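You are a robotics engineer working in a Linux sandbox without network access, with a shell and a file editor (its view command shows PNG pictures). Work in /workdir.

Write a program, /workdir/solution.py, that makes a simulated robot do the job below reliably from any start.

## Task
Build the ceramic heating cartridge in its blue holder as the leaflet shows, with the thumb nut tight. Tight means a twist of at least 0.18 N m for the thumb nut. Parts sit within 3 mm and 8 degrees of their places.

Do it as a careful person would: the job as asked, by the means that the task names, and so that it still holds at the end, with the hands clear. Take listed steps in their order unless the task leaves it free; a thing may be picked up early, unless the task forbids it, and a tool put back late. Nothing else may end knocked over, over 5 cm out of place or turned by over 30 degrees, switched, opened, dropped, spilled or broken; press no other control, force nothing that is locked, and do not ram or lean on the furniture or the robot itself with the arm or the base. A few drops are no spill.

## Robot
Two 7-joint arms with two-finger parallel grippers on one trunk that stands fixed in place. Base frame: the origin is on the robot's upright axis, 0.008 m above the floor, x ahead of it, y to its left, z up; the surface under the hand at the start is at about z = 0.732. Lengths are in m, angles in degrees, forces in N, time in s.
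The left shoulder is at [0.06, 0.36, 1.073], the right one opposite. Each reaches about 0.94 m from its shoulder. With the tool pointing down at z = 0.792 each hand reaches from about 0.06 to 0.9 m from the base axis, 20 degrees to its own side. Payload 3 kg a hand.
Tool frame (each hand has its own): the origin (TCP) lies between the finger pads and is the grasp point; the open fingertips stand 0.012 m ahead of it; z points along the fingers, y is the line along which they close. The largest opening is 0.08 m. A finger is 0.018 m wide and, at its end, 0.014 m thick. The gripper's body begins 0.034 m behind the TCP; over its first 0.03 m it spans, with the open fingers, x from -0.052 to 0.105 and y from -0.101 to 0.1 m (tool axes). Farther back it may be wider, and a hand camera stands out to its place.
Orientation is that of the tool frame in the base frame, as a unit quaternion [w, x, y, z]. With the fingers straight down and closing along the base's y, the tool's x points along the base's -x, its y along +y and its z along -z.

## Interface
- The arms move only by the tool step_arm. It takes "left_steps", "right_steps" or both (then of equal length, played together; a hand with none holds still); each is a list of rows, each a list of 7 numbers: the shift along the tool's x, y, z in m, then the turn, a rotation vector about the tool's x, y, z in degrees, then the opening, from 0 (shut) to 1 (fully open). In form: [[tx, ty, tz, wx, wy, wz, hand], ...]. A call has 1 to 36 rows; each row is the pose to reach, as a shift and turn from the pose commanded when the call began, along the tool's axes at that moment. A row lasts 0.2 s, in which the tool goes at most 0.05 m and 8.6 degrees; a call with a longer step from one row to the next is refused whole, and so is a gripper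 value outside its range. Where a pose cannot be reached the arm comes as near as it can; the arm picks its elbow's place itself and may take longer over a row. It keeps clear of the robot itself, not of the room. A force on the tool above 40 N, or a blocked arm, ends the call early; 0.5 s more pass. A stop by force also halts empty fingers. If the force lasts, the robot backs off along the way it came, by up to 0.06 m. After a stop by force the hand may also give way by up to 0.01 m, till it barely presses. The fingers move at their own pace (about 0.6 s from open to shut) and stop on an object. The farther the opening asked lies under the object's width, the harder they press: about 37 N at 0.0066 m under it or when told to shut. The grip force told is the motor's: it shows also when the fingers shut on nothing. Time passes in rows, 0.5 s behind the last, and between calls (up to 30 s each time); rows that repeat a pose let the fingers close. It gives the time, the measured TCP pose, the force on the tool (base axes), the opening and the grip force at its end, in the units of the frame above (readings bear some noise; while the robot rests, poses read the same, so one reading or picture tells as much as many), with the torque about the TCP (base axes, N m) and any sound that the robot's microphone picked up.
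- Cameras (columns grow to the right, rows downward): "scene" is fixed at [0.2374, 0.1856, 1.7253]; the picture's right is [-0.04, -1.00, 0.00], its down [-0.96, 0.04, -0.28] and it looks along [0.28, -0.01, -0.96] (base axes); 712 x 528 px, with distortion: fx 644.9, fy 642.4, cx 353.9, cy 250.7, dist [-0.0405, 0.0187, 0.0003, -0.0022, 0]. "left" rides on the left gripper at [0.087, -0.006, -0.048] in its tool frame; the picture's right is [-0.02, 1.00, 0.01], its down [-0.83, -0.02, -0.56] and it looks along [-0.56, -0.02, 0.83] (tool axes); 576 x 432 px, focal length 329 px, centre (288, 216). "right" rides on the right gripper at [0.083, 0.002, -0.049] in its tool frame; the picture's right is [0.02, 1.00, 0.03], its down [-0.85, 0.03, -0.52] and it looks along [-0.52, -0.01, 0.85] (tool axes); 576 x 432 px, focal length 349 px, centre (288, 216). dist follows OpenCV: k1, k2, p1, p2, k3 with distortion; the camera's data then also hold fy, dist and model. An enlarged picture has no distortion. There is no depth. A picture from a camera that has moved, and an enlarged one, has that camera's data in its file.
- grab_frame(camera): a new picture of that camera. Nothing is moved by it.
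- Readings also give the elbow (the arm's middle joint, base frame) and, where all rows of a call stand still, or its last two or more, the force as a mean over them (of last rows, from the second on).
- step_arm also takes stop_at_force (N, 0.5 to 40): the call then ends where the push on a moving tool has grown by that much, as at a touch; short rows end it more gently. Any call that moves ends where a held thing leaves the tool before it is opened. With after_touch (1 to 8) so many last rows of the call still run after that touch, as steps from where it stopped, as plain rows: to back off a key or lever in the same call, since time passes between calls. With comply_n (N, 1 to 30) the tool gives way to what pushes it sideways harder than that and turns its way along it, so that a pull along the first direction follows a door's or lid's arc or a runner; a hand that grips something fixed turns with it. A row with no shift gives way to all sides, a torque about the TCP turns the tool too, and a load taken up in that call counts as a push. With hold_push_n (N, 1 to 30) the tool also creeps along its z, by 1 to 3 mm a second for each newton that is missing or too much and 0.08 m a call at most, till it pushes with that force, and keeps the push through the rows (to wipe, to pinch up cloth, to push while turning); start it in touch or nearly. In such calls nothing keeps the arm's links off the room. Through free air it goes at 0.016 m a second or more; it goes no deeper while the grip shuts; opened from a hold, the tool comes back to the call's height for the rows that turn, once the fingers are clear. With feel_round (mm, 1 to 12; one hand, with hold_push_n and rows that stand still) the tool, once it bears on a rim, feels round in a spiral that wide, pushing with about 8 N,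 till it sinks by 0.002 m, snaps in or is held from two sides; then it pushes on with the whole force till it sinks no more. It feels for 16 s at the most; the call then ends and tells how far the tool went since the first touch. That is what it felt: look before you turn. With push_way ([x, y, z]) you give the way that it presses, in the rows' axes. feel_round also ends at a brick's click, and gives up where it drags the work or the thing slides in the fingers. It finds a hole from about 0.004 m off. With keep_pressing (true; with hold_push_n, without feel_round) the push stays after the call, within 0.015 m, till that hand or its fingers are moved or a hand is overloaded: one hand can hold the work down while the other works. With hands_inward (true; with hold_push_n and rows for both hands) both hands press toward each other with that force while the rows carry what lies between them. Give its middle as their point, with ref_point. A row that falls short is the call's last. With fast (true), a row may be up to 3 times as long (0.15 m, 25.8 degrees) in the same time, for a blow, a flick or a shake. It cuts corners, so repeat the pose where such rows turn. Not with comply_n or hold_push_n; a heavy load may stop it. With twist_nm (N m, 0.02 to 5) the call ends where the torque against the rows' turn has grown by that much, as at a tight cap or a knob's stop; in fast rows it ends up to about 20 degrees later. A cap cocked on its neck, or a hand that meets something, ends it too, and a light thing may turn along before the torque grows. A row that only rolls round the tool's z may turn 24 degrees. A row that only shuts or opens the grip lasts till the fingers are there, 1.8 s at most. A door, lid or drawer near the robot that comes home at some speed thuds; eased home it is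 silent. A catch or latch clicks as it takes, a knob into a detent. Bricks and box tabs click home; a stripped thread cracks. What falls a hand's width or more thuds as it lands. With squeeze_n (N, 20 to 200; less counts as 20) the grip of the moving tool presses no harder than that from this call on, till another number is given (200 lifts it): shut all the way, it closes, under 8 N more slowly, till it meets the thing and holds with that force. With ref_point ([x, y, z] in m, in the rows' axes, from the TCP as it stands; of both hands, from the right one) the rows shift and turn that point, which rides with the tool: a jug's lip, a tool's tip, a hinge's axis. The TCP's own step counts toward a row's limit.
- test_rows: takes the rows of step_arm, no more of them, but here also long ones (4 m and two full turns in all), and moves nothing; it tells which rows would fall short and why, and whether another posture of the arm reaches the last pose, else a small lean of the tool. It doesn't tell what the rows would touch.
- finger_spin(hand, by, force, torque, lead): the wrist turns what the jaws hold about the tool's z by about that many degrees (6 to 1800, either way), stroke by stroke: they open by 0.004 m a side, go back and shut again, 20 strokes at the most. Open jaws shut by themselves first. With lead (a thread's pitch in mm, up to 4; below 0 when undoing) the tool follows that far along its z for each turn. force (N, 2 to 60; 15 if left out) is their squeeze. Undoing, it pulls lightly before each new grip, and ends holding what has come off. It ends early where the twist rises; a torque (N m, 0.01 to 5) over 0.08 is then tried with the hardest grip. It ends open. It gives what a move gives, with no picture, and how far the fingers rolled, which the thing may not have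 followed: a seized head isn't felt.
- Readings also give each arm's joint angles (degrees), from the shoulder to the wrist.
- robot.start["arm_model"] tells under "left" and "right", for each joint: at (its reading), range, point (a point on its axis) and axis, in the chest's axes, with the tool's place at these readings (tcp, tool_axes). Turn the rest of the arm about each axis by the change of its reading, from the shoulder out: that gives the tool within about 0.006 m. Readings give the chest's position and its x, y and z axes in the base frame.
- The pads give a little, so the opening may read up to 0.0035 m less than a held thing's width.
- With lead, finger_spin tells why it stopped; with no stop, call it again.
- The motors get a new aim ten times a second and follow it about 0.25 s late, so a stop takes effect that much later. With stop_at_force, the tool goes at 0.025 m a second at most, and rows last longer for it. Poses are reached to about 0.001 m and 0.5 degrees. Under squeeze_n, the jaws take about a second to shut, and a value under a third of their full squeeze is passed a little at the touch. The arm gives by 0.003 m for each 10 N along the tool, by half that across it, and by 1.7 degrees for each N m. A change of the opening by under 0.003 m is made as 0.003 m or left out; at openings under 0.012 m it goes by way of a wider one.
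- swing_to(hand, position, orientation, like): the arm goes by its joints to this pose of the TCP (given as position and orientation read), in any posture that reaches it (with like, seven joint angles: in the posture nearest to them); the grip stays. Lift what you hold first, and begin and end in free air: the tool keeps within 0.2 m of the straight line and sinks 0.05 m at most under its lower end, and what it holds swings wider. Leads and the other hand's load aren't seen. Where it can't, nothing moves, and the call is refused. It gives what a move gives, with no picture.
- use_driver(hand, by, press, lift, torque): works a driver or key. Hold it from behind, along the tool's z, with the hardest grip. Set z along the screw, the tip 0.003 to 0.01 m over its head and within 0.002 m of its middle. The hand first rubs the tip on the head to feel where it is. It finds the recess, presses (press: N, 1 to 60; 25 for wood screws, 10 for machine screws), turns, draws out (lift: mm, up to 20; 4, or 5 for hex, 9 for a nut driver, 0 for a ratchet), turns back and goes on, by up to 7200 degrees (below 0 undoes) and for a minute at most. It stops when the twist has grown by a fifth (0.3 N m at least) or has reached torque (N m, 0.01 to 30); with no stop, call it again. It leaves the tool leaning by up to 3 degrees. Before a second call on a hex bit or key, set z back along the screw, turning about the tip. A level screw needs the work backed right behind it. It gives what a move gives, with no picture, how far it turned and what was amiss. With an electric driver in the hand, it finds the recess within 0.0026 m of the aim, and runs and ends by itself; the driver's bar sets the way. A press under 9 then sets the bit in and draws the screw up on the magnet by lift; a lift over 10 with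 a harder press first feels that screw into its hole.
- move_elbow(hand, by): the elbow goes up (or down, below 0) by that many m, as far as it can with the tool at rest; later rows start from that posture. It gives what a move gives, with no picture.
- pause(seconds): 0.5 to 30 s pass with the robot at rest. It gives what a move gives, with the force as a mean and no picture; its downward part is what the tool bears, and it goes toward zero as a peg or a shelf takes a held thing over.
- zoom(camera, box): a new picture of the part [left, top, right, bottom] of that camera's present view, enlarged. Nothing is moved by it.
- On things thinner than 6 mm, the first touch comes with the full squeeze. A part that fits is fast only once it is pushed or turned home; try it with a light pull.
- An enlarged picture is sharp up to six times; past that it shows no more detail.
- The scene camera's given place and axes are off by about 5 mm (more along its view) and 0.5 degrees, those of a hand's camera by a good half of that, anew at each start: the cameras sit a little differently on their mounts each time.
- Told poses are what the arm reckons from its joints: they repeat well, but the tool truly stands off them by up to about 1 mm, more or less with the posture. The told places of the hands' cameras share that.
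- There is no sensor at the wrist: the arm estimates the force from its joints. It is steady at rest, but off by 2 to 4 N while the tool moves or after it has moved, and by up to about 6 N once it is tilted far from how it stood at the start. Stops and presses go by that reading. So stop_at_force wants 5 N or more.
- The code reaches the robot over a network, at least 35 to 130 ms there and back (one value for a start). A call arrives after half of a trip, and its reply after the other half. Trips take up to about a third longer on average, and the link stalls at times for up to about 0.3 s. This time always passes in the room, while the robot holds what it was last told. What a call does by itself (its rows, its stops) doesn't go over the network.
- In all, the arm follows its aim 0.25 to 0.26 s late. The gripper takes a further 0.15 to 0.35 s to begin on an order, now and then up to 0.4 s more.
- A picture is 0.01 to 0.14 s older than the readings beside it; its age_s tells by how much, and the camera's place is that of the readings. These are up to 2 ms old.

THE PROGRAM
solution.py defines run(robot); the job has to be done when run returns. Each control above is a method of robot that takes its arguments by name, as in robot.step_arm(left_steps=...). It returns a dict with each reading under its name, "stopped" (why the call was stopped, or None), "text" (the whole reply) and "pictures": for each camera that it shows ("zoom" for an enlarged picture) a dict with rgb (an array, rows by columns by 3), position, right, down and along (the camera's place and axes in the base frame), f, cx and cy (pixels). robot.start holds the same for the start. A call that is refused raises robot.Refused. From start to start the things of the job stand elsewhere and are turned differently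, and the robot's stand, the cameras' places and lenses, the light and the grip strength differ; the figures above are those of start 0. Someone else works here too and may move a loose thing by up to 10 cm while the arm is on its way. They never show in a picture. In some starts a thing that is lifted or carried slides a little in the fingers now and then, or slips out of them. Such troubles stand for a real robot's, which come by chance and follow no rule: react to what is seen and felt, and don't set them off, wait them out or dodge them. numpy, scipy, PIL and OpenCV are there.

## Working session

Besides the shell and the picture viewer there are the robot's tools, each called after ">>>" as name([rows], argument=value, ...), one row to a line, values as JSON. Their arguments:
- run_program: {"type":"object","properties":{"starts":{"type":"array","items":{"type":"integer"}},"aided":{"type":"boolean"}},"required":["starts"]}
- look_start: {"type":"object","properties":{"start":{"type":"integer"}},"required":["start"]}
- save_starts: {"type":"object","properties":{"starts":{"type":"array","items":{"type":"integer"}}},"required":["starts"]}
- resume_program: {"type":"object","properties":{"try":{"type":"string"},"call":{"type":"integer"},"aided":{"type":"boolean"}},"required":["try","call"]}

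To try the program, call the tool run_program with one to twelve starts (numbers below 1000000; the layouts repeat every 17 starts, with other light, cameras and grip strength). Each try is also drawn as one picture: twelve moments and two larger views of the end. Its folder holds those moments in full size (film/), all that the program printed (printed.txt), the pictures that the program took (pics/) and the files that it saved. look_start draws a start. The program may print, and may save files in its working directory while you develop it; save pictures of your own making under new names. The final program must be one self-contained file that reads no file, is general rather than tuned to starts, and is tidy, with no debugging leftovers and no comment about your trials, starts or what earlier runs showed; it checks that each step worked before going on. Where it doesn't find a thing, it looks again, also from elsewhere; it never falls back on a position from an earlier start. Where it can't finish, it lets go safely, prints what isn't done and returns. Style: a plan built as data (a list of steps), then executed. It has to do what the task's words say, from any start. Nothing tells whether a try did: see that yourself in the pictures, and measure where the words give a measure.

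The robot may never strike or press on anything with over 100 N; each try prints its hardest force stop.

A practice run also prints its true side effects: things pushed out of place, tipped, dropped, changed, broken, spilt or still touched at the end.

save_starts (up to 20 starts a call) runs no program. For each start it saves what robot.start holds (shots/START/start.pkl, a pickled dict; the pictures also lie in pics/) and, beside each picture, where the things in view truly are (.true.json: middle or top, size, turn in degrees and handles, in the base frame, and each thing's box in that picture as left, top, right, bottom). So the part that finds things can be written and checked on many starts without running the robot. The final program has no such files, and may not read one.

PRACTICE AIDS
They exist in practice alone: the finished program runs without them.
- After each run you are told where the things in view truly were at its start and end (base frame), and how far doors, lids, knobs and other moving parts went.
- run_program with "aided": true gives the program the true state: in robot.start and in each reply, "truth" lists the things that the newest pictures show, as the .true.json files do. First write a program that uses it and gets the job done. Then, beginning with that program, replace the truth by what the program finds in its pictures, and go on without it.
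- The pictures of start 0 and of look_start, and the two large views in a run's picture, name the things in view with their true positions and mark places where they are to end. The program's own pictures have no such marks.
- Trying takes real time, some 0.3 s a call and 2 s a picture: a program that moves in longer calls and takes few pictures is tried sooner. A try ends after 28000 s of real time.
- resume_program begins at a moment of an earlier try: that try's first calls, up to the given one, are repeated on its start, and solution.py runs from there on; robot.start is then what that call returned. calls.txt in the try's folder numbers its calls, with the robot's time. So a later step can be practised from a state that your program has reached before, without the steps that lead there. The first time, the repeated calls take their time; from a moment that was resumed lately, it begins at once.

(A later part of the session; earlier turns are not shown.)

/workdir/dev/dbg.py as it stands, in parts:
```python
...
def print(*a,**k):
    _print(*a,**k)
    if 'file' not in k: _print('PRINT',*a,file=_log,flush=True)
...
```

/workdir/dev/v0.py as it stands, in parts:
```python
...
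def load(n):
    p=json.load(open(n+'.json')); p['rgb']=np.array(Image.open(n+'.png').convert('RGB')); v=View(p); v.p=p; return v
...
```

View /tmp/a.png

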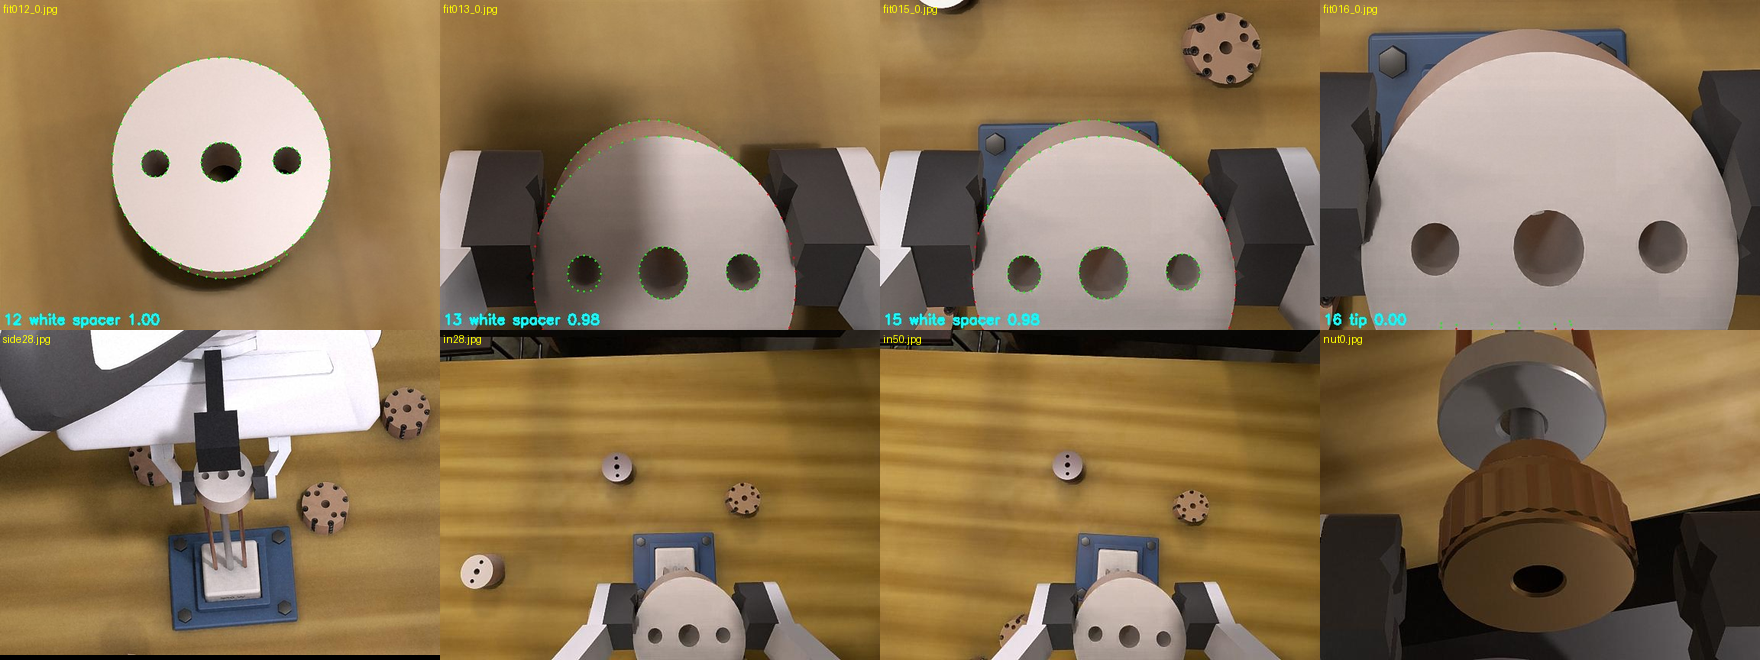

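```bash
cd /workdir && ls -la . src dev runs && cat src/00_head.py src/10_geometry.py src/20_shapes.py
```

```text
.:
total 68
drwxr-xr-x  9 agent agent  4096 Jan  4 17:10 .
drwxr-xr-x 22 root  root   4096 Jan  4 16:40 ..
drwxr-xr-x  2 agent agent  4096 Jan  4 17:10 __pycache__
drwxr-xr-x  2 agent agent  4096 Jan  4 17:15 dev
drwxr-xr-x  2 agent agent  4096 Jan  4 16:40 pics
drwxr-xr-x  8 agent agent  4096 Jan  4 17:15 runs
drwxr-xr-x 39 agent agent  4096 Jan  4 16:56 shots
-rw-r--r--  1 agent agent 30489 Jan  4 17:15 solution.py
drwxr-xr-x  2 agent agent  4096 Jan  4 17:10 src
drwxr-xr-x  3 agent agent  4096 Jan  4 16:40 start0

dev:
total 56
drwxr-xr-x 2 agent agent 4096 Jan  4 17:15 .
drwxr-xr-x 9 agent agent 4096 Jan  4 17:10 ..
-rw-r--r-- 1 agent agent 1928 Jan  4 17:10 dbg.py
-rw-r--r-- 1 agent agent 2893 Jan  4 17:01 lib0.py
-rw-r--r-- 1 agent agent 1879 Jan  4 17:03 m1.py
-rw-r--r-- 1 agent agent 1211 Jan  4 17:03 m2.py
-rw-r--r-- 1 agent agent  601 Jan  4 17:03 m3.py
-rw-r--r-- 1 agent agent 3103 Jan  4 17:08 m4.py
-rwxr-xr-x 1 agent agent  699 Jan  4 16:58 mont.py
-rw-r--r-- 1 agent agent 4970 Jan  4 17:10 t1.py
-rw-r--r-- 1 agent agent 6599 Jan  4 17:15 t2.py
-rw-r--r-- 1 agent agent 1881 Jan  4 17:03 v0.py

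runs:
total 32
drwxr-xr-x 8 agent agent 4096 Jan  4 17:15 .
drwxr-xr-x 9 agent agent 4096 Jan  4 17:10 ..
drwxr-xr-x 4 agent agent 4096 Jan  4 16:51 002_start10
drwxr-xr-x 4 agent agent 4096 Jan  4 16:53 003_start10
drwxr-xr-x 4 agent agent 4096 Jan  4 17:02 005_start0
drwxr-xr-x 4 agent agent 4096 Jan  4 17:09 006_start0
drwxr-xr-x 4 agent agent 4096 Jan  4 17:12 007_start0
drwxr-xr-x 4 agent agent 4096 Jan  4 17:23 008_start0

src:
total 44
drwxr-xr-x 2 agent agent 4096 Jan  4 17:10 .
drwxr-xr-x 9 agent agent 4096 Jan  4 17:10 ..
-rw-r--r-- 1 agent agent  231 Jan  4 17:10 00_head.py
-rw-r--r-- 1 agent agent 2343 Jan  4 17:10 10_geometry.py
-rw-r--r-- 1 agent agent 6127 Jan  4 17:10 20_shapes.py
-rw-r--r-- 1 agent agent 8612 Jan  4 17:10 30_vision.py
-rw-r--r-- 1 agent agent 4649 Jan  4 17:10 40_arm.py
"""Builds the ceramic heating cartridge in its blue holder."""
import itertools
from dataclasses import dataclass

import cv2
import numpy as np
from scipy.optimize import least_squares
from scipy.spatial.transform import Rotation


# ---------------------------------------------------------------- geometry

UP = np.array([0.0, 0.0, 1.0])


def unit(vector):
    return vector / np.maximum(np.linalg.norm(vector, axis=-1, keepdims=True), 1e-9)


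def rotation(vector):
    return Rotation.from_rotvec(np.asarray(vector, float), degrees=True).as_matrix()


def rotation_vector(matrix):
    return Rotation.from_matrix(matrix).as_rotvec(degrees=True)


def wrap(angle, period=360.0):
    return (angle + period / 2) % period - period / 2


def bearing(vector):
    return float(np.degrees(np.arctan2(vector[1], vector[0])))


def heading(angle):
    return rotation(UP * angle)[:, 0]


def apart(a, b):
    """Distance of two points as seen from above."""
    return float(np.hypot(a[0] - b[0], a[1] - b[1]))


def tool_axes(yaw, lean=0.0):
    """Fingers down, turned by yaw; a positive lean raises the camera's side."""
    return rotation(UP * yaw) @ rotation([0, 180 + lean, 0])


class Pose:
    """A rigid placement: position p and axes R."""

    def __init__(self, p=(0, 0, 0), R=None):
        self.p = np.array(p, float)
        self.R = np.eye(3) if R is None else R

    def __matmul__(self, other):
        return Pose(self.place(other.p), self.R @ other.R)

    def inverse(self):
        return Pose(-self.p @ self.R, self.R.T)

    def place(self, points):
        return self.p + np.asarray(points, float) @ self.R.T

    def local(self, points):
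        return (points - self.p) @ self.R

    def shifted(self, by):
        return Pose(self.p + by, self.R)

    def at_height(self, z):
        return self.shifted(UP * (z - self.p[2]))

    def turned(self, vector, about=None):
        turn, about = rotation(vector), self.p if about is None else about
        return Pose(about + turn @ (self.p - about), turn @ self.R)

    def toward(self, other, share):
        turn = rotation(share * rotation_vector(other.R @ self.R.T))
        return Pose(self.p + share * (other.p - self.p), turn @ self.R)

    @property
    def yaw(self):
        return wrap(bearing(self.R[:, 1]) - 90)

    @property
    def tilt(self):
        return float(np.degrees(np.arccos(np.clip(self.R[2, 2], -1, 1))))

    @property
    def lean(self):
        """The lean of a tool, as tool_axes takes it."""
        return float(np.degrees(np.arctan2(self.R[2, 0], -self.R[2, 2])))


# ---------------------------------------------------------------- shapes of the kit
# Sizes are the kit's proportions; their common scale is measured at run time. A shape's frame
# stands in the middle of its underside. Its outline, for an eye given in that frame, is an array
# of rows (point, direction) along the edges that this eye can see.

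ROD_TOP, THREAD_FOOT, PIN_TOP, BLOCK_TOP = 200.0, 185.0, 171.5, 28.0
ROD_RADIUS, PIN_RADIUS, PIN_OFFSET, BLOCK_HALF = 2.8, 1.55, 11.5, 22.0
POCKET_FLOOR, POCKET_RIM, POCKET_HALF = 8.0, 20.0, 23.0
THREAD_PITCH = 1.0


def arc(centre, radius, angles):
    a = np.radians(angles)
    flat = np.zeros_like(a)
    return np.c_[centre + radius * np.c_[np.cos(a), np.sin(a), flat], -np.sin(a), np.cos(a), flat]


def circle(centre, radius, count):
    return arc(centre, radius, np.arange(count) * 360 / count)


def line(a, b, count):
    a, b = np.asarray(a, float), np.asarray(b, float)
    share = (np.arange(count)[:, None] + 0.5) / count
    return np.c_[a + share * (b - a), np.tile(unit(b - a), (count, 1))]


def polygon(corners, count):
    return np.vstack([line(a, b, count) for a, b in zip(corners, np.roll(corners, 1, axis=0))])


def flanks(x, radius, foot, top, eye, count):
    """The two side lines of an upright cylinder."""
    toward = eye - [x, 0, 0]
    half = np.degrees(np.arccos(radius / max(np.hypot(*toward[:2]), radius)))
    feet = arc([x, 0, foot], radius, bearing(toward) + np.array([-half, half]))[:, :3]
    return np.vstack([line(f, f + UP * (top - foot), count if half > 20 else 0) for f in feet])


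def rounded_box(half_x, half_y, height, fillet, eye, spacing):
    """The silhouette of a box with rounded edges."""
    half = np.array([half_x, half_y, height / 2]) - fillet
    rows = []
    for k, signs in itertools.product(range(3), itertools.product((-1, 1), repeat=2)):
        side, along = np.insert(signs, k, 0), np.eye(3)[k]
        middle = UP * height / 2 + side * half
        normal = unit(np.cross(along, eye - middle))
        normal *= np.sign(normal @ side)
        if np.all(normal * side >= 0):
            middle = middle + fillet * normal
            length = 2 * half[k] * np.linalg.norm(np.cross(along, unit(eye - middle)))
            rows.append(line(middle - half * along, middle + half * along, int(length / spacing)))
    return np.vstack(rows)


@dataclass(frozen=True)
class Disc:
    """A round part with a bore: a ceramic piece, the washer or the nut."""
    name: str
    radius: float
    height: float
    bore: float
    chamfer: float = 0.0
    collar: float = 0.0
    pin_holes: bool = False
    grooves: bool = False

    @property
    def face(self):
        return self.height

    def outline(self, eye):
        angles = np.arange(64) * 360 / 64
        if self.grooves:
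            angles = angles[abs(wrap(angles, 45)) < 15]
        near = np.hypot(*eye[:2]) * np.cos(np.radians(angles - bearing(eye))) > self.radius * 1.2
        edge = self.chamfer * 0.3
        top, foot = self.height - edge, self.collar + edge
        front, back = (top, foot) if eye[2] > self.height / 2 else (foot, top)
        rows = [arc([0, 0, front], self.radius - edge, angles),
                arc([0, 0, back], self.radius - edge, angles[near]),
                flanks(0, self.radius, foot, top, eye, 4),
                circle([0, 0, front], self.bore + edge, 24)]
        if self.pin_holes:
            rows += [circle([x, 0, front], 2.4, 16) for x in (-PIN_OFFSET, PIN_OFFSET)]
        if self.grooves:
            rows += [arc(heading(a) * 16.7 + UP * front, 2.7, a + np.arange(120, 241, 30))
                     for a in np.arange(22.5, 360, 45)]
        return np.vstack(rows)


@dataclass(frozen=True)
class Head:
    """The terminal head, or the stretch of it between two heights."""
    name: str
    foot: float
    height: float
    face: float
    radius: float

    def outline(self, eye):
        rows = [rounded_box(BLOCK_HALF, BLOCK_HALF, BLOCK_TOP, 3, eye, 2)] if not self.foot else []
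        foot = max(self.foot, BLOCK_TOP)
        near, far = (bearing(eye) + side + np.linspace(-70, 70, 9) for side in (0, 180))
        for x in (-PIN_OFFSET, PIN_OFFSET):
            if foot < PIN_TOP - 4:
                rows.append(flanks(x, PIN_RADIUS, foot, min(self.height, PIN_TOP - 2), eye, 10))
            if foot < PIN_TOP < self.height:
                rows += [circle([x, 0, PIN_TOP], 0.6, 6), arc([x, 0, PIN_TOP - 2], PIN_RADIUS, near[::2])]
            if not self.foot:
                rows.append(arc([x, 0, BLOCK_TOP], PIN_RADIUS, near[::2]))
        if foot < THREAD_FOOT:
            rows.append(flanks(0, ROD_RADIUS, foot, min(self.height, THREAD_FOOT), eye, 14))
        if self.height == ROD_TOP:
            rows += [flanks(0, 2.95, THREAD_FOOT + 1, ROD_TOP - 2, eye, 8), circle(UP * ROD_TOP, 2.0, 20),
                     arc(UP * ROD_TOP, 2.0, far)]
        return np.vstack(rows)


@dataclass(frozen=True)
class Holder:
    """The bolted plate with its square pocket; x runs along its long side."""
    name: str = "blue holder"
    radius: float = 64.0
    height: float = POCKET_RIM
    face: float = POCKET_FLOOR

    @staticmethod
    def outline(eye):
        square = np.array([[1, 1, 0], [-1, 1, 0], [-1, -1, 0], [1, -1, 0]])
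        bolts = [polygon(arc(corner * [40, 30, 0] + UP * 11.8, 5.9, np.arange(30, 360, 60))[:, :3], 2)
                 for corner in square]
        return np.vstack([rounded_box(50, 40, POCKET_FLOOR, 1.5, eye, 3),
                          polygon(square * POCKET_HALF + UP * (POCKET_RIM - 0.6), 10), *bolts])


HOLDER = Holder()
HEAD = Head("terminal head", 0, ROD_TOP, face=BLOCK_TOP, radius=31)
HEAD_BLOCK = Head("terminal head's block", 0, BLOCK_TOP + 20, face=BLOCK_TOP, radius=36)
SPACER = Disc("white spacer", 19, 22, 3.5, pin_holes=True)
SEGMENT = Disc("wound segment", 19, 22, 3.5, pin_holes=True, grooves=True)
END_PIECE = Disc("brown end piece", 19, 18, 3.5, pin_holes=True)
WASHER = Disc("thick washer", 14, 8, 3.4, chamfer=0.8)
NUT = Disc("thumb nut", 13, 18, 3.1, chamfer=0.6, collar=8)
DISCS = (SPACER, SEGMENT, END_PIECE, WASHER, NUT)
```

```bash
cd /workdir && cat src/30_vision.py src/40_arm.py
```

```text
# ---------------------------------------------------------------- pictures

def camera_pose(picture):
    axes = np.c_[picture["right"], picture["down"], picture["along"]]
    return Pose(np.array(picture["position"]) * 1000, Rotation.from_matrix(axes).as_matrix())


class View:
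    """A picture without distortion and the pose of the camera that took it."""

    # Brightness counts for less than hue, so that shadows and wood grain make weaker edges.
    CHANNELS = np.array([[0.33, 0.33, 0.33], [1.5, -1.5, 0], [0.6, 0.6, -1.2]], np.float32)

    def __init__(self, picture, pose):
        self.pose, self.focal = pose, picture["f"]
        self.centre = np.array([picture["cx"], picture["cy"]]) - 0.5
        self.rgb = np.asarray(picture["rgb"], np.uint8)
        self.field = cv2.GaussianBlur(np.log(self.rgb + np.float32(25)) @ self.CHANNELS.T, (0, 0), 0.9)
        self.clear = np.zeros(self.rgb.shape[:2], np.uint8)
        self.clear[2:-2, 2:-2] = 1

    def project(self, points):
        local = self.pose.local(points)
        return self.focal * local[..., :2] / np.maximum(local[..., 2:], 1.0) + self.centre

    def pixel_size(self, point):
        return max(self.pose.local(point)[2], 1.0) / self.focal

    def hide(self, corners):
        """Leaves out what lies behind a convex body, such as a finger."""
        pixels = np.clip(self.project(corners), -2e4, 2e4).astype(np.int32)
        cv2.fillConvexPoly(self.clear, cv2.convexHull(pixels), 0)

    @staticmethod
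    def sample(image, pixels):
        grid = np.atleast_2d(pixels[..., 0], pixels[..., 1])
        values = cv2.remap(image, *np.float32(grid), cv2.INTER_LINEAR, borderMode=cv2.BORDER_REPLICATE)
        return values.reshape(pixels.shape[:-1] + image.shape[2:])

    def shows(self, points):
        return self.sample(self.clear, self.project(points)) > 0

    def colour(self, points):
        return np.median(self.sample(self.rgb, self.project(points)), axis=0) + 1.0

    def outline(self, shape, pose, scale):
        rows = shape.outline(pose.local(self.pose.p) / scale)
        return pose.place(rows[:, :3] * scale), rows[:, 3:] @ pose.R.T

    def nearest_edges(self, points, directions, reach):
        """For each point: the normal in the picture, the way to the edge in pixels, its strength."""
        pixels = self.project(points)
        along = unit(self.project(points + 0.1 * directions) - pixels)
        normal = along[:, ::-1] * [1, -1]
        steps = np.arange(-int(reach) - 3, int(reach) + 4)
        track = pixels[:, None] + normal[:, None] * steps[:, None]
        profile = sum(self.sample(self.field, track + along[:, None] * k) for k in (-1.5, 0, 1.5)) / 3
        slope = np.linalg.norm(profile[:, 2:] - profile[:, :-2], axis=2)
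        before, middle, after = slope[:, :-2], slope[:, 1:-1], slope[:, 2:]
        merit = (np.minimum(middle, 0.2) + 0.1 * middle) * (middle >= before) * (middle >= after)
        best = np.arange(len(points)), np.argmax(merit * np.exp(-0.5 * (steps[2:-2] / reach) ** 2), axis=1)
        bend = np.minimum((before - 2 * middle + after)[best], -1e-6)
        offset = steps[2:-2][best[1]] + np.clip(0.5 * (before - after)[best] / bend, -1, 1)
        return normal, offset, np.clip((merit[best] - 0.02) / 0.06, 0, 1)


class EdgeMap:
    """The edges of a view, laid out on a square piece of a plane, for matching outlines."""

    def __init__(self, view, plane, half, grid):
        self.view, self.plane, self.grid, self.half = view, plane, grid, int(half / grid)
        steps = np.arange(-self.half, self.half + 1) * grid
        x, y = np.meshgrid(steps, steps)
        pixels = view.project(plane.place(np.dstack([x, y, 0 * x])))
        blur = max(0.45 * grid / view.pixel_size(plane.p), 0.3)
        flat = view.sample(cv2.GaussianBlur(view.field, (0, 0), blur), pixels)
        slope = cv2.Sobel(flat, -1, 1, 0, scale=1 / 8) + 1j * cv2.Sobel(flat, -1, 0, 1, scale=1 / 8)
        edges = (slope ** 2).sum(axis=2)
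        edges *= cv2.erode(view.sample(view.clear, pixels), np.ones((3, 3), np.uint8))
        energy = abs(edges)
        floor = 0.03 ** 2 + (0.02 * grid) ** 2
        edges *= 1 / np.sqrt((energy + floor) * (cv2.dilate(energy, np.ones((5, 5))) + floor))
        self.edges = np.dstack([edges.real, edges.imag]).astype(np.float32)

    def cells(self, points):
        """Where the lines of sight through these points meet the plane."""
        eye = self.plane.local(self.view.pose.p)
        ray = self.plane.local(points) - eye
        return (eye[:2] - ray[..., :2] * eye[2] / ray[..., 2:]) / self.grid + self.half

    def match(self, shape, pose, scale, span):
        """How well the outline matches for each shift in the plane, up to span either way."""
        points, directions = self.view.outline(shape, pose, scale)
        cells = self.cells(points)
        normal = unit(self.cells(points + 0.1 * directions) - cells) @ [1j, -1]
        cells = np.round(cells).astype(int)
        low, size, reach = cells.min(axis=0), np.ptp(cells, axis=0) + 1, int(span / self.grid)
        template = np.zeros((size[1], size[0], 2), np.float32)
        np.add.at(template, tuple((cells - low).T[::-1]), np.c_[(normal ** 2).real, (normal ** 2).imag])
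        window = cv2.warpAffine(self.edges, np.c_[np.eye(2), reach - low], tuple(map(int, size + 2 * reach)),
                                flags=cv2.INTER_NEAREST)
        return cv2.matchTemplate(window, template, cv2.TM_CCORR) / len(points)

    def peaks(self, shape, poses, scale, span, least=-1.0, most=1):
        """The best (score, pose) matches among these poses and their shifts."""
        scores = np.array([self.match(shape, pose, scale, span) for pose in poses])
        best, reach, found = scores.max(axis=0), int(span / self.grid), []
        while len(found) < most and best.max() > least:
            row, column = np.unravel_index(np.argmax(best), best.shape)
            shift = self.plane.R @ [column - reach, row - reach, 0] * self.grid
            found.append((float(best[row, column]), poses[np.argmax(scores[:, row, column])].shifted(shift)))
            cv2.circle(best, (int(column), int(row)), int(shape.radius / self.grid), -2.0, -1)
        return found


def search(view, shape, pose, scale, span, turns=(0,), grid=0.5):
    """The best match within span of a pose, trying these turns about the shape's own axis."""
    plane = pose @ Pose(UP * shape.face * scale)
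    edges = EdgeMap(view, plane, span + 2.2 * shape.radius, grid)
    return edges.peaks(shape, [pose @ Pose(R=rotation(UP * turn)) for turn in turns], scale, span)[0][1]


ON_TABLE = (20, 20, 0.7, 0.05, 0.05, 20)
LEVEL = (20, 20, 20, 0.05, 0.05, 20)
FREE = (20, 20, 20, 10, 10, 20)


def fit(views, shape, pose, scale, freedom, reach=1.0):
    """Draws an outline onto the edges in the views; returns the pose and the share that fits.

    freedom tells how far the shape's face may plausibly shift and turn, along the base's axes.
    """
    stiffness, moved, support = np.diag(1 / np.square(freedom)), np.zeros(6), 0.0
    for within in np.geomspace(reach, 0.2, 7):
        pivot = pose.place(UP * shape.face * scale)
        rows = []
        for view in views:
            points, directions = view.outline(shape, pose, scale)
            seen = view.shows(points)
            if seen.mean() < 0.25:
                continue
            points, directions = points[seen], directions[seen]
            size = view.pixel_size(points.mean(axis=0))
            normal, offset, strength = view.nearest_edges(points, directions, max(within / size, 1.5))
            local = view.pose.local(points)
            sight = -(normal * local[:, :2]).sum(axis=1) / local[:, 2]
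            across = np.c_[normal, sight] @ view.pose.R.T
            miss = offset * local[:, 2] / view.focal
            rows.append(np.c_[across, np.radians(np.cross(points - pivot, across)), miss, strength,
                              abs(offset) < max(0.25 / size, 1.0)])
        if not rows:
            return pose, 0.0
        rows = np.vstack(rows)
        slopes, (miss, strength, close) = rows[:, :6], rows[:, 6:].T
        step = np.zeros(6)
        for _ in range(4):
            weight = strength / (1 + ((miss - slopes @ step) / (0.5 * within)) ** 2) / 0.3 ** 2
            step = np.linalg.solve(slopes.T * weight @ slopes + stiffness,
                                   slopes.T * weight @ miss - stiffness @ moved)
        pose, moved = pose.turned(step[3:], pivot).shifted(step[:3]), moved + step
        support = float(np.mean(close * np.minimum(2 * strength, 1)))
    return pose, support


# ---------------------------------------------------------------- arms

class Setback(Exception):
    """A step did not work out as expected; it may be tried again."""


def box_corners(x, y, z):
    return np.array(list(itertools.product(x, y, z)), float)


class Arm:
    """One arm with its gripper and its camera."""

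    FULL_OPENING = 80.0

    def __init__(self, robot, side, readings):
        self.robot, self.side, self.readings = robot, side, readings
        self.aim = self.pose
        self.opening = min(self.width, self.FULL_OPENING)
        self.lens = robot.grab_frame(camera=side)["pictures"][side]
        self.told_mount = self.pose.inverse() @ camera_pose(self.lens)
        self.mount_error = Pose()

    @property
    def pose(self):
        axes = Rotation.from_quat(np.roll(self.readings[f"{self.side}_orientation"], -1)).as_matrix()
        return Pose(np.array(self.readings[f"{self.side}_position"]) * 1000, axes)

    @property
    def width(self):
        return self.readings[f"{self.side}_width"] * 1000

    @property
    def force(self):
        return np.array(self.readings[f"{self.side}_force"])

    @property
    def joints(self):
        return np.array(self.readings[f"{self.side}_joint angles"], float)

    @property
    def mount(self):
        return self.told_mount @ self.mount_error

    def call(self, control, **arguments):
        reply = getattr(self.robot, control)(**arguments)
        self.readings.update(reply)
        self.aim = self.pose
        return reply

    def play(self, poses, **options):
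        """Runs through these poses, one a row. Returns why it was stopped, or None."""
        for first in range(0, len(poses), 36):
            start, part = self.aim, poses[first:first + 36]
            drift = poses[first - 1].inverse() @ start if first else Pose()
            steps = [start.inverse() @ pose @ drift.toward(Pose(), min(1.0, (k + 1) / min(len(part), 8)))
                     for k, pose in enumerate(part)]
            rows = [[*(step.p / 1000).tolist(), *rotation_vector(step.R).tolist(),
                     float(self.opening / self.FULL_OPENING)] for step in steps]
            reply = self.call("step_arm", **{f"{self.side}_steps": rows}, **options)
            if reply["stopped"]:
                return reply["stopped"]
            short = np.linalg.norm(self.pose.p - part[-1].p)
            if short > 12:
                return "the arm fell short"
            if short < 2 and np.linalg.norm(steps[-1].p) < 40:
                self.aim = part[-1].toward(self.pose, 0.5)
        return None

    def move(self, goal, pace=35.0, rest=0, **options):
        """Goes straight to a pose, at most pace mm a row."""
        step = self.aim.inverse() @ goal
        count = int(max(np.linalg.norm(step.p) / pace, np.linalg.norm(rotation_vector(step.R)) / 7.5)) + 1
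        return self.play([self.aim.toward(goal, (k + 1) / count) for k in range(count)] + [goal] * rest, **options)

    def set_opening(self, opening, **options):
        self.opening = float(np.clip(opening, 0, self.FULL_OPENING))
        self.play([self.aim] * 3, **options)

    def view(self, picture):
        """The view for a picture just taken, with the fingers left out."""
        view = View(picture, camera_pose(picture) @ self.mount_error)
        for side in (-1, 1):
            inner = side * (self.width / 2 - 0.5)
            view.hide(self.pose.place(np.vstack([
                box_corners((-10, 10), (inner, inner + side * 16), (-9, 13)),
                box_corners((-12, 12), (inner + side * 8, inner + side * 30), (-36,))])))
        return view

    def look(self, points=None, margin=0.0):
        """A picture from this hand, enlarged on the given points."""
        if points is None:
            return self.view(self.robot.grab_frame(camera=self.side)["pictures"][self.side])
        return self.view(zoom(self.robot, self.side, self.lens, self.pose @ self.mount, points, margin))


def zoom(robot, camera, lens, pose, points, margin):
    """An enlarged picture that holds these points with a margin round them."""
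    local = pose.local(np.atleast_2d(points))
    depth = np.maximum(local[:, 2:], 20.0)
    low, high = ((local[:, :2] + sign * margin) * lens["f"] / depth + [lens["cx"], lens["cy"]] for sign in (-1, 1))
    low, high = low.min(axis=0), high.max(axis=0)
    frame = np.array(lens["rgb"].shape[1::-1])
    size = frame * np.clip(np.max((high - low) / frame), 1 / 6, 0.9)
    corner = np.clip((low + high - size) / 2, 0, frame - size)
    return robot.zoom(camera=camera, box=[int(edge) for edge in (*corner, *(corner + size))])["pictures"]["zoom"]
```

```bash
cd /workdir && cat dev/dbg.py dev/t2.py; cat dev/mont.py
```

```text
# ======== development harness (not part of the solution)
import pickle as _pk, time as _time
from PIL import Image as _Im
np.set_printoptions(precision=2,suppress=True,linewidth=200)
Pose.__repr__=lambda s:f"<{s.p.round(2)} yaw {s.yaw:.1f} z {s.R[:,2].round(3)}>"
_n=[0]; _log=open('log.txt','w')
def dbg(*a): print(*a,file=_log,flush=True)
_print=print
def print(*a,**k):
    _print(*a,**k)
    if 'file' not in k: _print('PRINT',*a,file=_log,flush=True)
def overlay(view,shape,pose,scale,text=''):
    im=np.clip(view.rgb*(1.3 if view.rgb.mean()<90 else 1),0,255).astype(np.uint8); P,_=view.outline(shape,pose,scale)
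    for u,s in zip(view.project(P),view.shows(P)):
        if np.abs(u).max()<5000: cv2.circle(im,tuple(np.round(u).astype(int).tolist()),1,(0,255,0) if s else (255,0,0),-1)
    cv2.putText(im,text,(4,im.shape[0]-8),0,0.6,(0,255,255),2)
    return im
_fit=fit; DBG={'fit':True}
def fit(views,shape,pose,scale,freedom,reach=1.0):
    r=_fit(views,shape,pose,scale,freedom,reach)
    if DBG['fit'] and views[0].pixel_size(pose.p)<0.6:
        _n[0]+=1
        dbg(f'  fit#{_n[0]}',shape.name,r[0],'sup %.2f'%r[1],'moved',r[0].p-pose.p)
        for k,v in enumerate(views):
            _Im.fromarray(overlay(v,shape,r[0],scale,f'{_n[0]} {shape.name} {r[1]:.2f}')).save(f'fit{_n[0]:03d}_{k}.jpg',quality=88)
    return r
_call=Arm.call; _cn=[0]
def _c(self,control,**a):
    r=_call(self,control,**a); s=self.side
    ex=[l for l in r['text'].split('\n') if not l.startswith(('left_','right_','time_s','chest','left joints','right joints'))]
    o={k:v for k,v in a.items() if not k.endswith('_steps')}
    dbg(f"#{getattr(self.robot,'_n','')} t={r.get('time_s')} {s} {control} n={len(a.get(s+'_steps',[]))} {o or ''} p={self.pose.p} yaw {self.pose.yaw:.1f} lean {self.pose.lean:.1f} w={self.width:.1f} F={self.force} q={self.joints.round(0).astype(int)}",r['stopped'] or '',ex or '')
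    return r
Arm.call=_c

def calibrate(arm,shape,pose):
    obs=[];s=1.0
    for yaw,lean,dist,off in [(0,0,190,(0,0)),(50,0,150,(40,-20)),(-30,30,230,(-60,-30)),(-90,0,150,(-40,0)),(-140,10,200,(60,0))]:
        R=tool_axes(yaw,lean); top=pose.place(UP*shape.face)
        arm.move(Pose(top-R@arm.mount.place([*off,dist]),R))
        v=arm.look(top,34)
        p=search(v,shape,pose,s,12,range(0,180,6)); p,sup=fit([v],shape,p,s,FREE,1.5)
        told=v.pose@arm.mount_error.inverse()
        obs.append((told,v.pose.inverse()@p@Pose(UP*shape.face*s)))
    def res(y):
        m=Pose(y[:3],rotation(y[3:6])); P=[t@m@Pose(o.p*y[6],o.R) for t,o in obs]
        X=np.array([p.p for p in P]); Y=np.array([wrap(p.yaw-P[0].yaw,180) for p in P])
        return np.r_[(X-X.mean(0)).ravel()/.3,(Y-Y.mean())/.2,np.degrees([p.R[:2,2] for p in P]).ravel()/.4,y[:3]/3,y[3:6]/.3]
    r=least_squares(res,[0,0,0,0,0,0,1.]); y=r.x
    arm.mount_error=Pose(y[:3],rotation(y[3:6]))
    X=np.array([(t@arm.mount_error).place(o.p*y[6]) for t,o in obs]); print('calib',y.round(4).tolist(),X.mean(0),X.std(0))
    return y[6],X[:,2].mean()-shape.height*y[6]
def truth(robot,name,k=0):
    t=[t for t in robot.start['truth'] if t['name']==name][k]
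    return Pose([t['centre'][0]*1e3,t['centre'][1]*1e3,t['foot_top_z'][0]*1e3],rotation(UP*t['yaw']))
def run(robot):
    S=dict(robot.start); L=Arm(robot,'left',S); Rr=Arm(robot,'right',S)
    Rr.move(Pose([350,-350,1100],tool_axes(0)))
    L.move(Pose([450,100,1050],tool_axes(0)))
    s,Z=calibrate(L,SPACER,truth(robot,'white spacer'))
    def over(p,R,z=Z+270):
        L.move(L.pose.at_height(max(z,L.pose.p[2]))); a=L.pose; b=Pose([p[0],p[1],z],R); ya,yb=wrap(a.yaw+60)-60,wrap(b.yaw+60)-60
        n=int(max(np.hypot(ya-yb,a.lean-b.lean)/7,np.linalg.norm(a.p-b.p)/35))+1
        L.play([Pose(a.p+(b.p-a.p)*t,tool_axes(ya+(yb-ya)*t,a.lean+(b.lean-a.lean)*t)) for t in np.arange(1,n+1)/n])
    def see(shape,pose,yaw,lean,dist,turns=(0,)):
        R=tool_axes(yaw,lean); top=pose.at_height(Z).place(UP*shape.face*s); g=Pose(top-R@L.mount.place([0,0,dist]),R)
        over(g.p,R); L.move(g); v=L.look(top,shape.radius+10)
        return fit([v],shape,search(v,shape,pose.at_height(Z),s,8,turns),s,ON_TABLE)[0]
    hold=see(HOLDER,Pose([538,213,Z],rotation(UP*92)),0,20,200)
    head=truth(robot,'terminal head').at_height(Z)
    TIP=Head('tip',150,ROD_TOP,ROD_TOP,20)
    R=tool_axes(wrap(head.yaw-90,180))
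    over(head.p,R); L.move(Pose(head.place(UP*(ROD_TOP*s+30)),R))
    v=[L.look(head.place(UP*25),45),L.look(head.place(np.outer([155*s,200*s],UP)),16)]
    head,_=fit(v[:1],HEAD_BLOCK,search(v[0],HEAD_BLOCK,head,s,6),s,ON_TABLE)
    fit(v[1:],TIP,head,s,LEVEL)
    head,_=fit(v,HEAD,head,s,ON_TABLE)
    L.set_opening(30); g=Pose(head.place(UP*(ROD_TOP*s-13)),R); L.move(g.shifted(UP*10)); L.move(g); L.set_opening(0)
    inh=L.pose.inverse()@head
    L.move(g.shifted(UP*45),pace=10)
    seat=hold.shifted(UP*POCKET_FLOOR*s)
    if abs(wrap((seat@inh.inverse()).yaw))>90: seat=seat.turned(UP*180)
    L.move(seat.shifted(UP*37)@inh.inverse(),pace=20)
    for h in (22,16):
        L.move(seat.shifted(UP*h)@inh.inverse(),pace=5)
        now=L.pose@inh; v=[L.look(now.place(UP*15),55),L.look(now.place(np.outer([130*s,190*s],UP)),16)]
        now,_=fit(v,HEAD,now,s,FREE); inh=L.pose.inverse()@now
    L.move(seat.shifted(UP*14)@inh.inverse(),pace=3)
    L.move(seat.shifted(-UP*3)@inh.inverse(),pace=2,stop_at_force=6)
    print('head',L.pose@inh,seat)
    L.set_opening(50); L.move(L.pose.shifted(UP*45))
    head=seat
    stack=BLOCK_TOP
    for shape,k,lean in [(SPACER,0,45),(SPACER,1,45),(SEGMENT,1,0),(SEGMENT,3,0),(SEGMENT,0,0),(SEGMENT,2,0),(END_PIECE,0,0),(WASHER,0,0),(NUT,0,0)]:
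        T=truth(robot,shape.name,k)
        yaw={(SPACER,0):84,(SPACER,1):75,(SEGMENT,0):-150,(SEGMENT,2):-140,(NUT,0):-100}.get((shape,k),-30)
        if shape is WASHER: lean=-20
        if (shape,k)==(SEGMENT,2): yaw,lean=-200,-20
        part=see(shape,T,yaw,lean,150,range(0,180,6) if shape.pin_holes else (0,))
        R=tool_axes(yaw,lean); g=Pose(part.place(UP*max(shape.height*s-4,15.5 if lean else 13.5)),R).shifted(-heading(yaw)*3*(lean>30))
        L.set_opening(55); L.move(g.shifted(UP*25)); L.move(g,pace=8); L.set_opening(0)
        v=L.look(part.place(UP*15),26); part,_=fit([v],shape,part,s,ON_TABLE);fit([v],shape,part,s,FREE); inh=L.pose.inverse()@part
        on=head.shifted(UP*ROD_TOP*s)
        if abs(wrap((on@inh.inverse()).yaw+30))>90: on=on.turned(UP*180)
        g=on.shifted(UP*25)@inh.inverse()
        if lean>30: g=g.shifted(heading(g.yaw)*-45)
        over(g.p,g.R); L.move(g)
        now=L.pose@inh; v=L.look(now.place(UP*15),26); now,_=fit([v],shape,now,s,FREE if shape.pin_holes else ON_TABLE); print('slid',(L.pose@inh).inverse()@now); inh=L.pose.inverse()@now
        v=[L.look(head.place(np.outer([155*s,200*s],UP)),16)]
        TIP=Head('tip',max(150,stack+1),ROD_TOP,ROD_TOP,20)
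        head,_=fit(v,TIP,search(v[0],TIP,head,s,3,grid=.25),s,(20,20,.5,.05,.05,.5))
        on=head.shifted(UP*ROD_TOP*s)
        if abs(wrap((on@inh.inverse()).yaw-L.pose.yaw))>90: on=on.turned(UP*180)
        for h in(12,6,2): L.move(on.shifted(UP*h)@inh.inverse(),pace=10); dbg('err',on.inverse()@L.pose@inh)
        deep=min(98 if lean>30 else 46,(ROD_TOP-stack)*s+2)
        for h in(-6,-deep):
            st=L.move(on.shifted(UP*h)@inh.inverse(),pace=2 if h==-6 else 4,stop_at_force=6); dbg('err',on.inverse()@L.pose@inh)
            if st: break
        if shape is SPACER or shape is NUT:
            R2=tool_axes(80,50); Rr.move(Pose(head.p+UP*190-R2@Rr.mount.place([0,0,330]),R2)) if 0 else 0
            v=View(*(lambda p:(p,camera_pose(p)))(zoom(robot,'scene',robot.start['pictures']['scene'],camera_pose(robot.start['pictures']['scene']),head.p+UP*170,110)))
            _Im.fromarray(v.rgb).save(f'side{int(stack)}.jpg'); _Im.fromarray(L.look().rgb).save(f'in{int(stack)}.jpg')
        if shape is NUT:
            for i in range(6):
                r=L.call('finger_spin',hand='left',by=1440,lead=1.0,torque=0.25)
                _Im.fromarray(L.look(head.p+UP*195,25).rgb).save(f'nut{i}.jpg')
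                print([(t['name'],t['centre'],t['yaw'],t['tilt']) for t in robot.grab_frame(camera='left')['truth'] if t['name'][0]=='t'])
                if r['stopped']: break
        L.set_opening(55); L.call('pause',seconds=1); L.move(L.pose.at_height(Z+250),pace=10)
        stack+=shape.height
        print([(t['name'],t['centre'],t['yaw'],t['tilt']) for t in robot.grab_frame(camera='left')['truth'] if apart(np.array(t['centre'])*1e3,head.p)<20][-1:])
#!/usr/bin/env python3
import sys
from PIL import Image, ImageDraw
def mont(files,out,cols=2,w=None,label=True):
    ims=[Image.open(f).convert('RGB') if isinstance(f,str) else f for f in files]
    if w: ims=[i.resize((w,int(i.height*w/i.width)),Image.LANCZOS) for i in ims]
    W=max(i.width for i in ims);H=max(i.height for i in ims)
    M=Image.new('RGB',(W*cols,H*((len(ims)+cols-1)//cols)))
    for k,i in enumerate(ims):
        if label and isinstance(files[k],str): ImageDraw.Draw(i).text((3,3),files[k][-34:],fill=(255,255,0))
        M.paste(i,(W*(k%cols),H*(k//cols)))
    M.save(out)
if __name__=='__main__':
    mont(sys.argv[4:],sys.argv[1],int(sys.argv[2]),int(sys.argv[3]) or None)
```

```bash
cd /workdir && python3 dev/mont.py /tmp/m.png 3 620 $(for i in 0 1 2 3 4 5 6 7 8; do ls shots/$i/pics/*scene.png; done) && python3 dev/mont.py /tmp/m2.png 3 620 $(for i in 9 10 11 12 13 14 15 16 18; do ls shots/$i/pics/*scene.png; done); ls shots/0/pics; python3 -c "
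import json
for t in json.load(open('shots/0/pics/'+[f for f in __import__('os').listdir('shots/0/pics') if 'scene' in f and 'true' in f][0])): print(t)
" | cut -c1-400; python3 -c "
import pickle
s=pickle.load(open('shots/0/start.pkl','rb'))
print(s.keys()); print(s['arm_model'])
print({k:v for k,v in s['pictures']['scene'].items() if k!='rgb'})
print({k:v for k,v in s['pictures']['left'].items() if k!='rgb'})
"
```

```text
000_left.json
000_left.png
000_left.true.json
000_right.json
000_right.png
000_right.true.json
000_scene.json
000_scene.png
000_scene.true.json
time_s
things
dict_keys(['stopped', 'text', 'time_s', 'left_position', 'left_orientation', 'left_force', 'left_moment', 'left_width', 'left_finger_force', 'left_joint angles', 'left_elbow', 'right_position', 'right_orientation', 'right_force', 'right_moment', 'right_width', 'right_finger_force', 'right_joint angles', 'right_elbow', 'chest position', 'chest axes', 'pictures', 'arm_model'])
{'left': {'at': [-5.67, -19.61, -1.96, 139.61, -0.79, 60.01, -7.16], 'range': [[-164.0, 164.0], [-99.0, 99.0], [-164.0, 164.0], [6.0, 174.0], [-164.0, 164.0], [-33.0, 179.0], [-209.0, 119.0]], 'point': [[0.06, 0.36, 0.0], [0.06, 0.36, 0.0], [-0.0455, 0.3495, 0.2977], [0.0315, 0.36, 0.3253], [0.4022, 0.4075, 0.2047], [0.4022, 0.4075, 0.2047], [0.4895, 0.4185, 0.0977]], 'axis': [[0.0, 0.0, -1.0], [-0.0987, 0.9951, 0.0], [0.3339, 0.0331, -0.942], [-0.1308, 0.9913, -0.0115], [-0.8592, -0.1075, 0.5002], [-0.124, 0.9923, 0.0004], [0.0005, -0.0004, 1.0]], 'slides': [False, False, False, False, False, False, False], 'tcp': [0.4895, 0.4185, -0.0023], 'tool_axes': [[-1.0, 0.0007, 0.0005], [0.0007, 1.0, 0.0004], [-0.0005, 0.0004, -1.0]]}, 'right': {'at': [31.77, -14.41, 9.41, 133.79, 2.68, 60.48, 39.56], 'range': [[-164.0, 164.0], [-99.0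, 99.0], [-164.0, 164.0], [6.0, 174.0], [-164.0, 164.0], [-33.0, 179.0], [-209.0, 119.0]], 'point': [[0.06, -0.36, 0.0], [0.06, -0.36, 0.0], [-0.0069, -0.4014, 0.3061], [0.0531, -0.3484, 0.3263], [0.3395, -0.1068, 0.2087], [0.3395, -0.1068, 0.2087], [0.4073, -0.0507, 0.1017]], 'axis': [[0.0, 0.0, 1.0], [-0.5265, 0.8502, 0.0], [-0.2116, -0.131, 0.9685], [-0.654, 0.7554, -0.0407], [0.6707, 0.5542, -0.493], [-0.637, 0.7709, 0.0], [-0.0002, -0.0001, -1.0]], 'slides': [False, False, False, False, False, False, False], 'tcp': [0.4073, -0.0507, 0.0017], 'tool_axes': [[-1.0, -0.0002, 0.0002], [-0.0002, 1.0, -0.0001], [-0.0002, -0.0001, -1.0]]}}
{'position': array([0.2374, 0.1856, 1.7253]), 'right': array([-0.0419, -0.9991,  0.    ]), 'down': array([-0.96  ,  0.0403, -0.2772]), 'along': array([ 0.2769, -0.0116, -0.9608]), 'f': 644.9, 'cx': 353.9, 'cy': 250.7, 'fy': 642.4, 'dist': array([-0.0405,  0.0187,  0.0003, -0.0022,  0.    ]), 'model': 'radial', 'age_s': 0.02}
{'position': array([0.4018, 0.4133, 1.1203]), 'right': array([ 0.0256,  0.9997, -0.0063]), 'down': array([ 0.8262, -0.0176,  0.5631]), 'along': array([ 0.5628, -0.0197, -0.8264]), 'f': 329.4, 'cx': 288.0, 'cy': 216.0, 'age_s': 0.014}
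```

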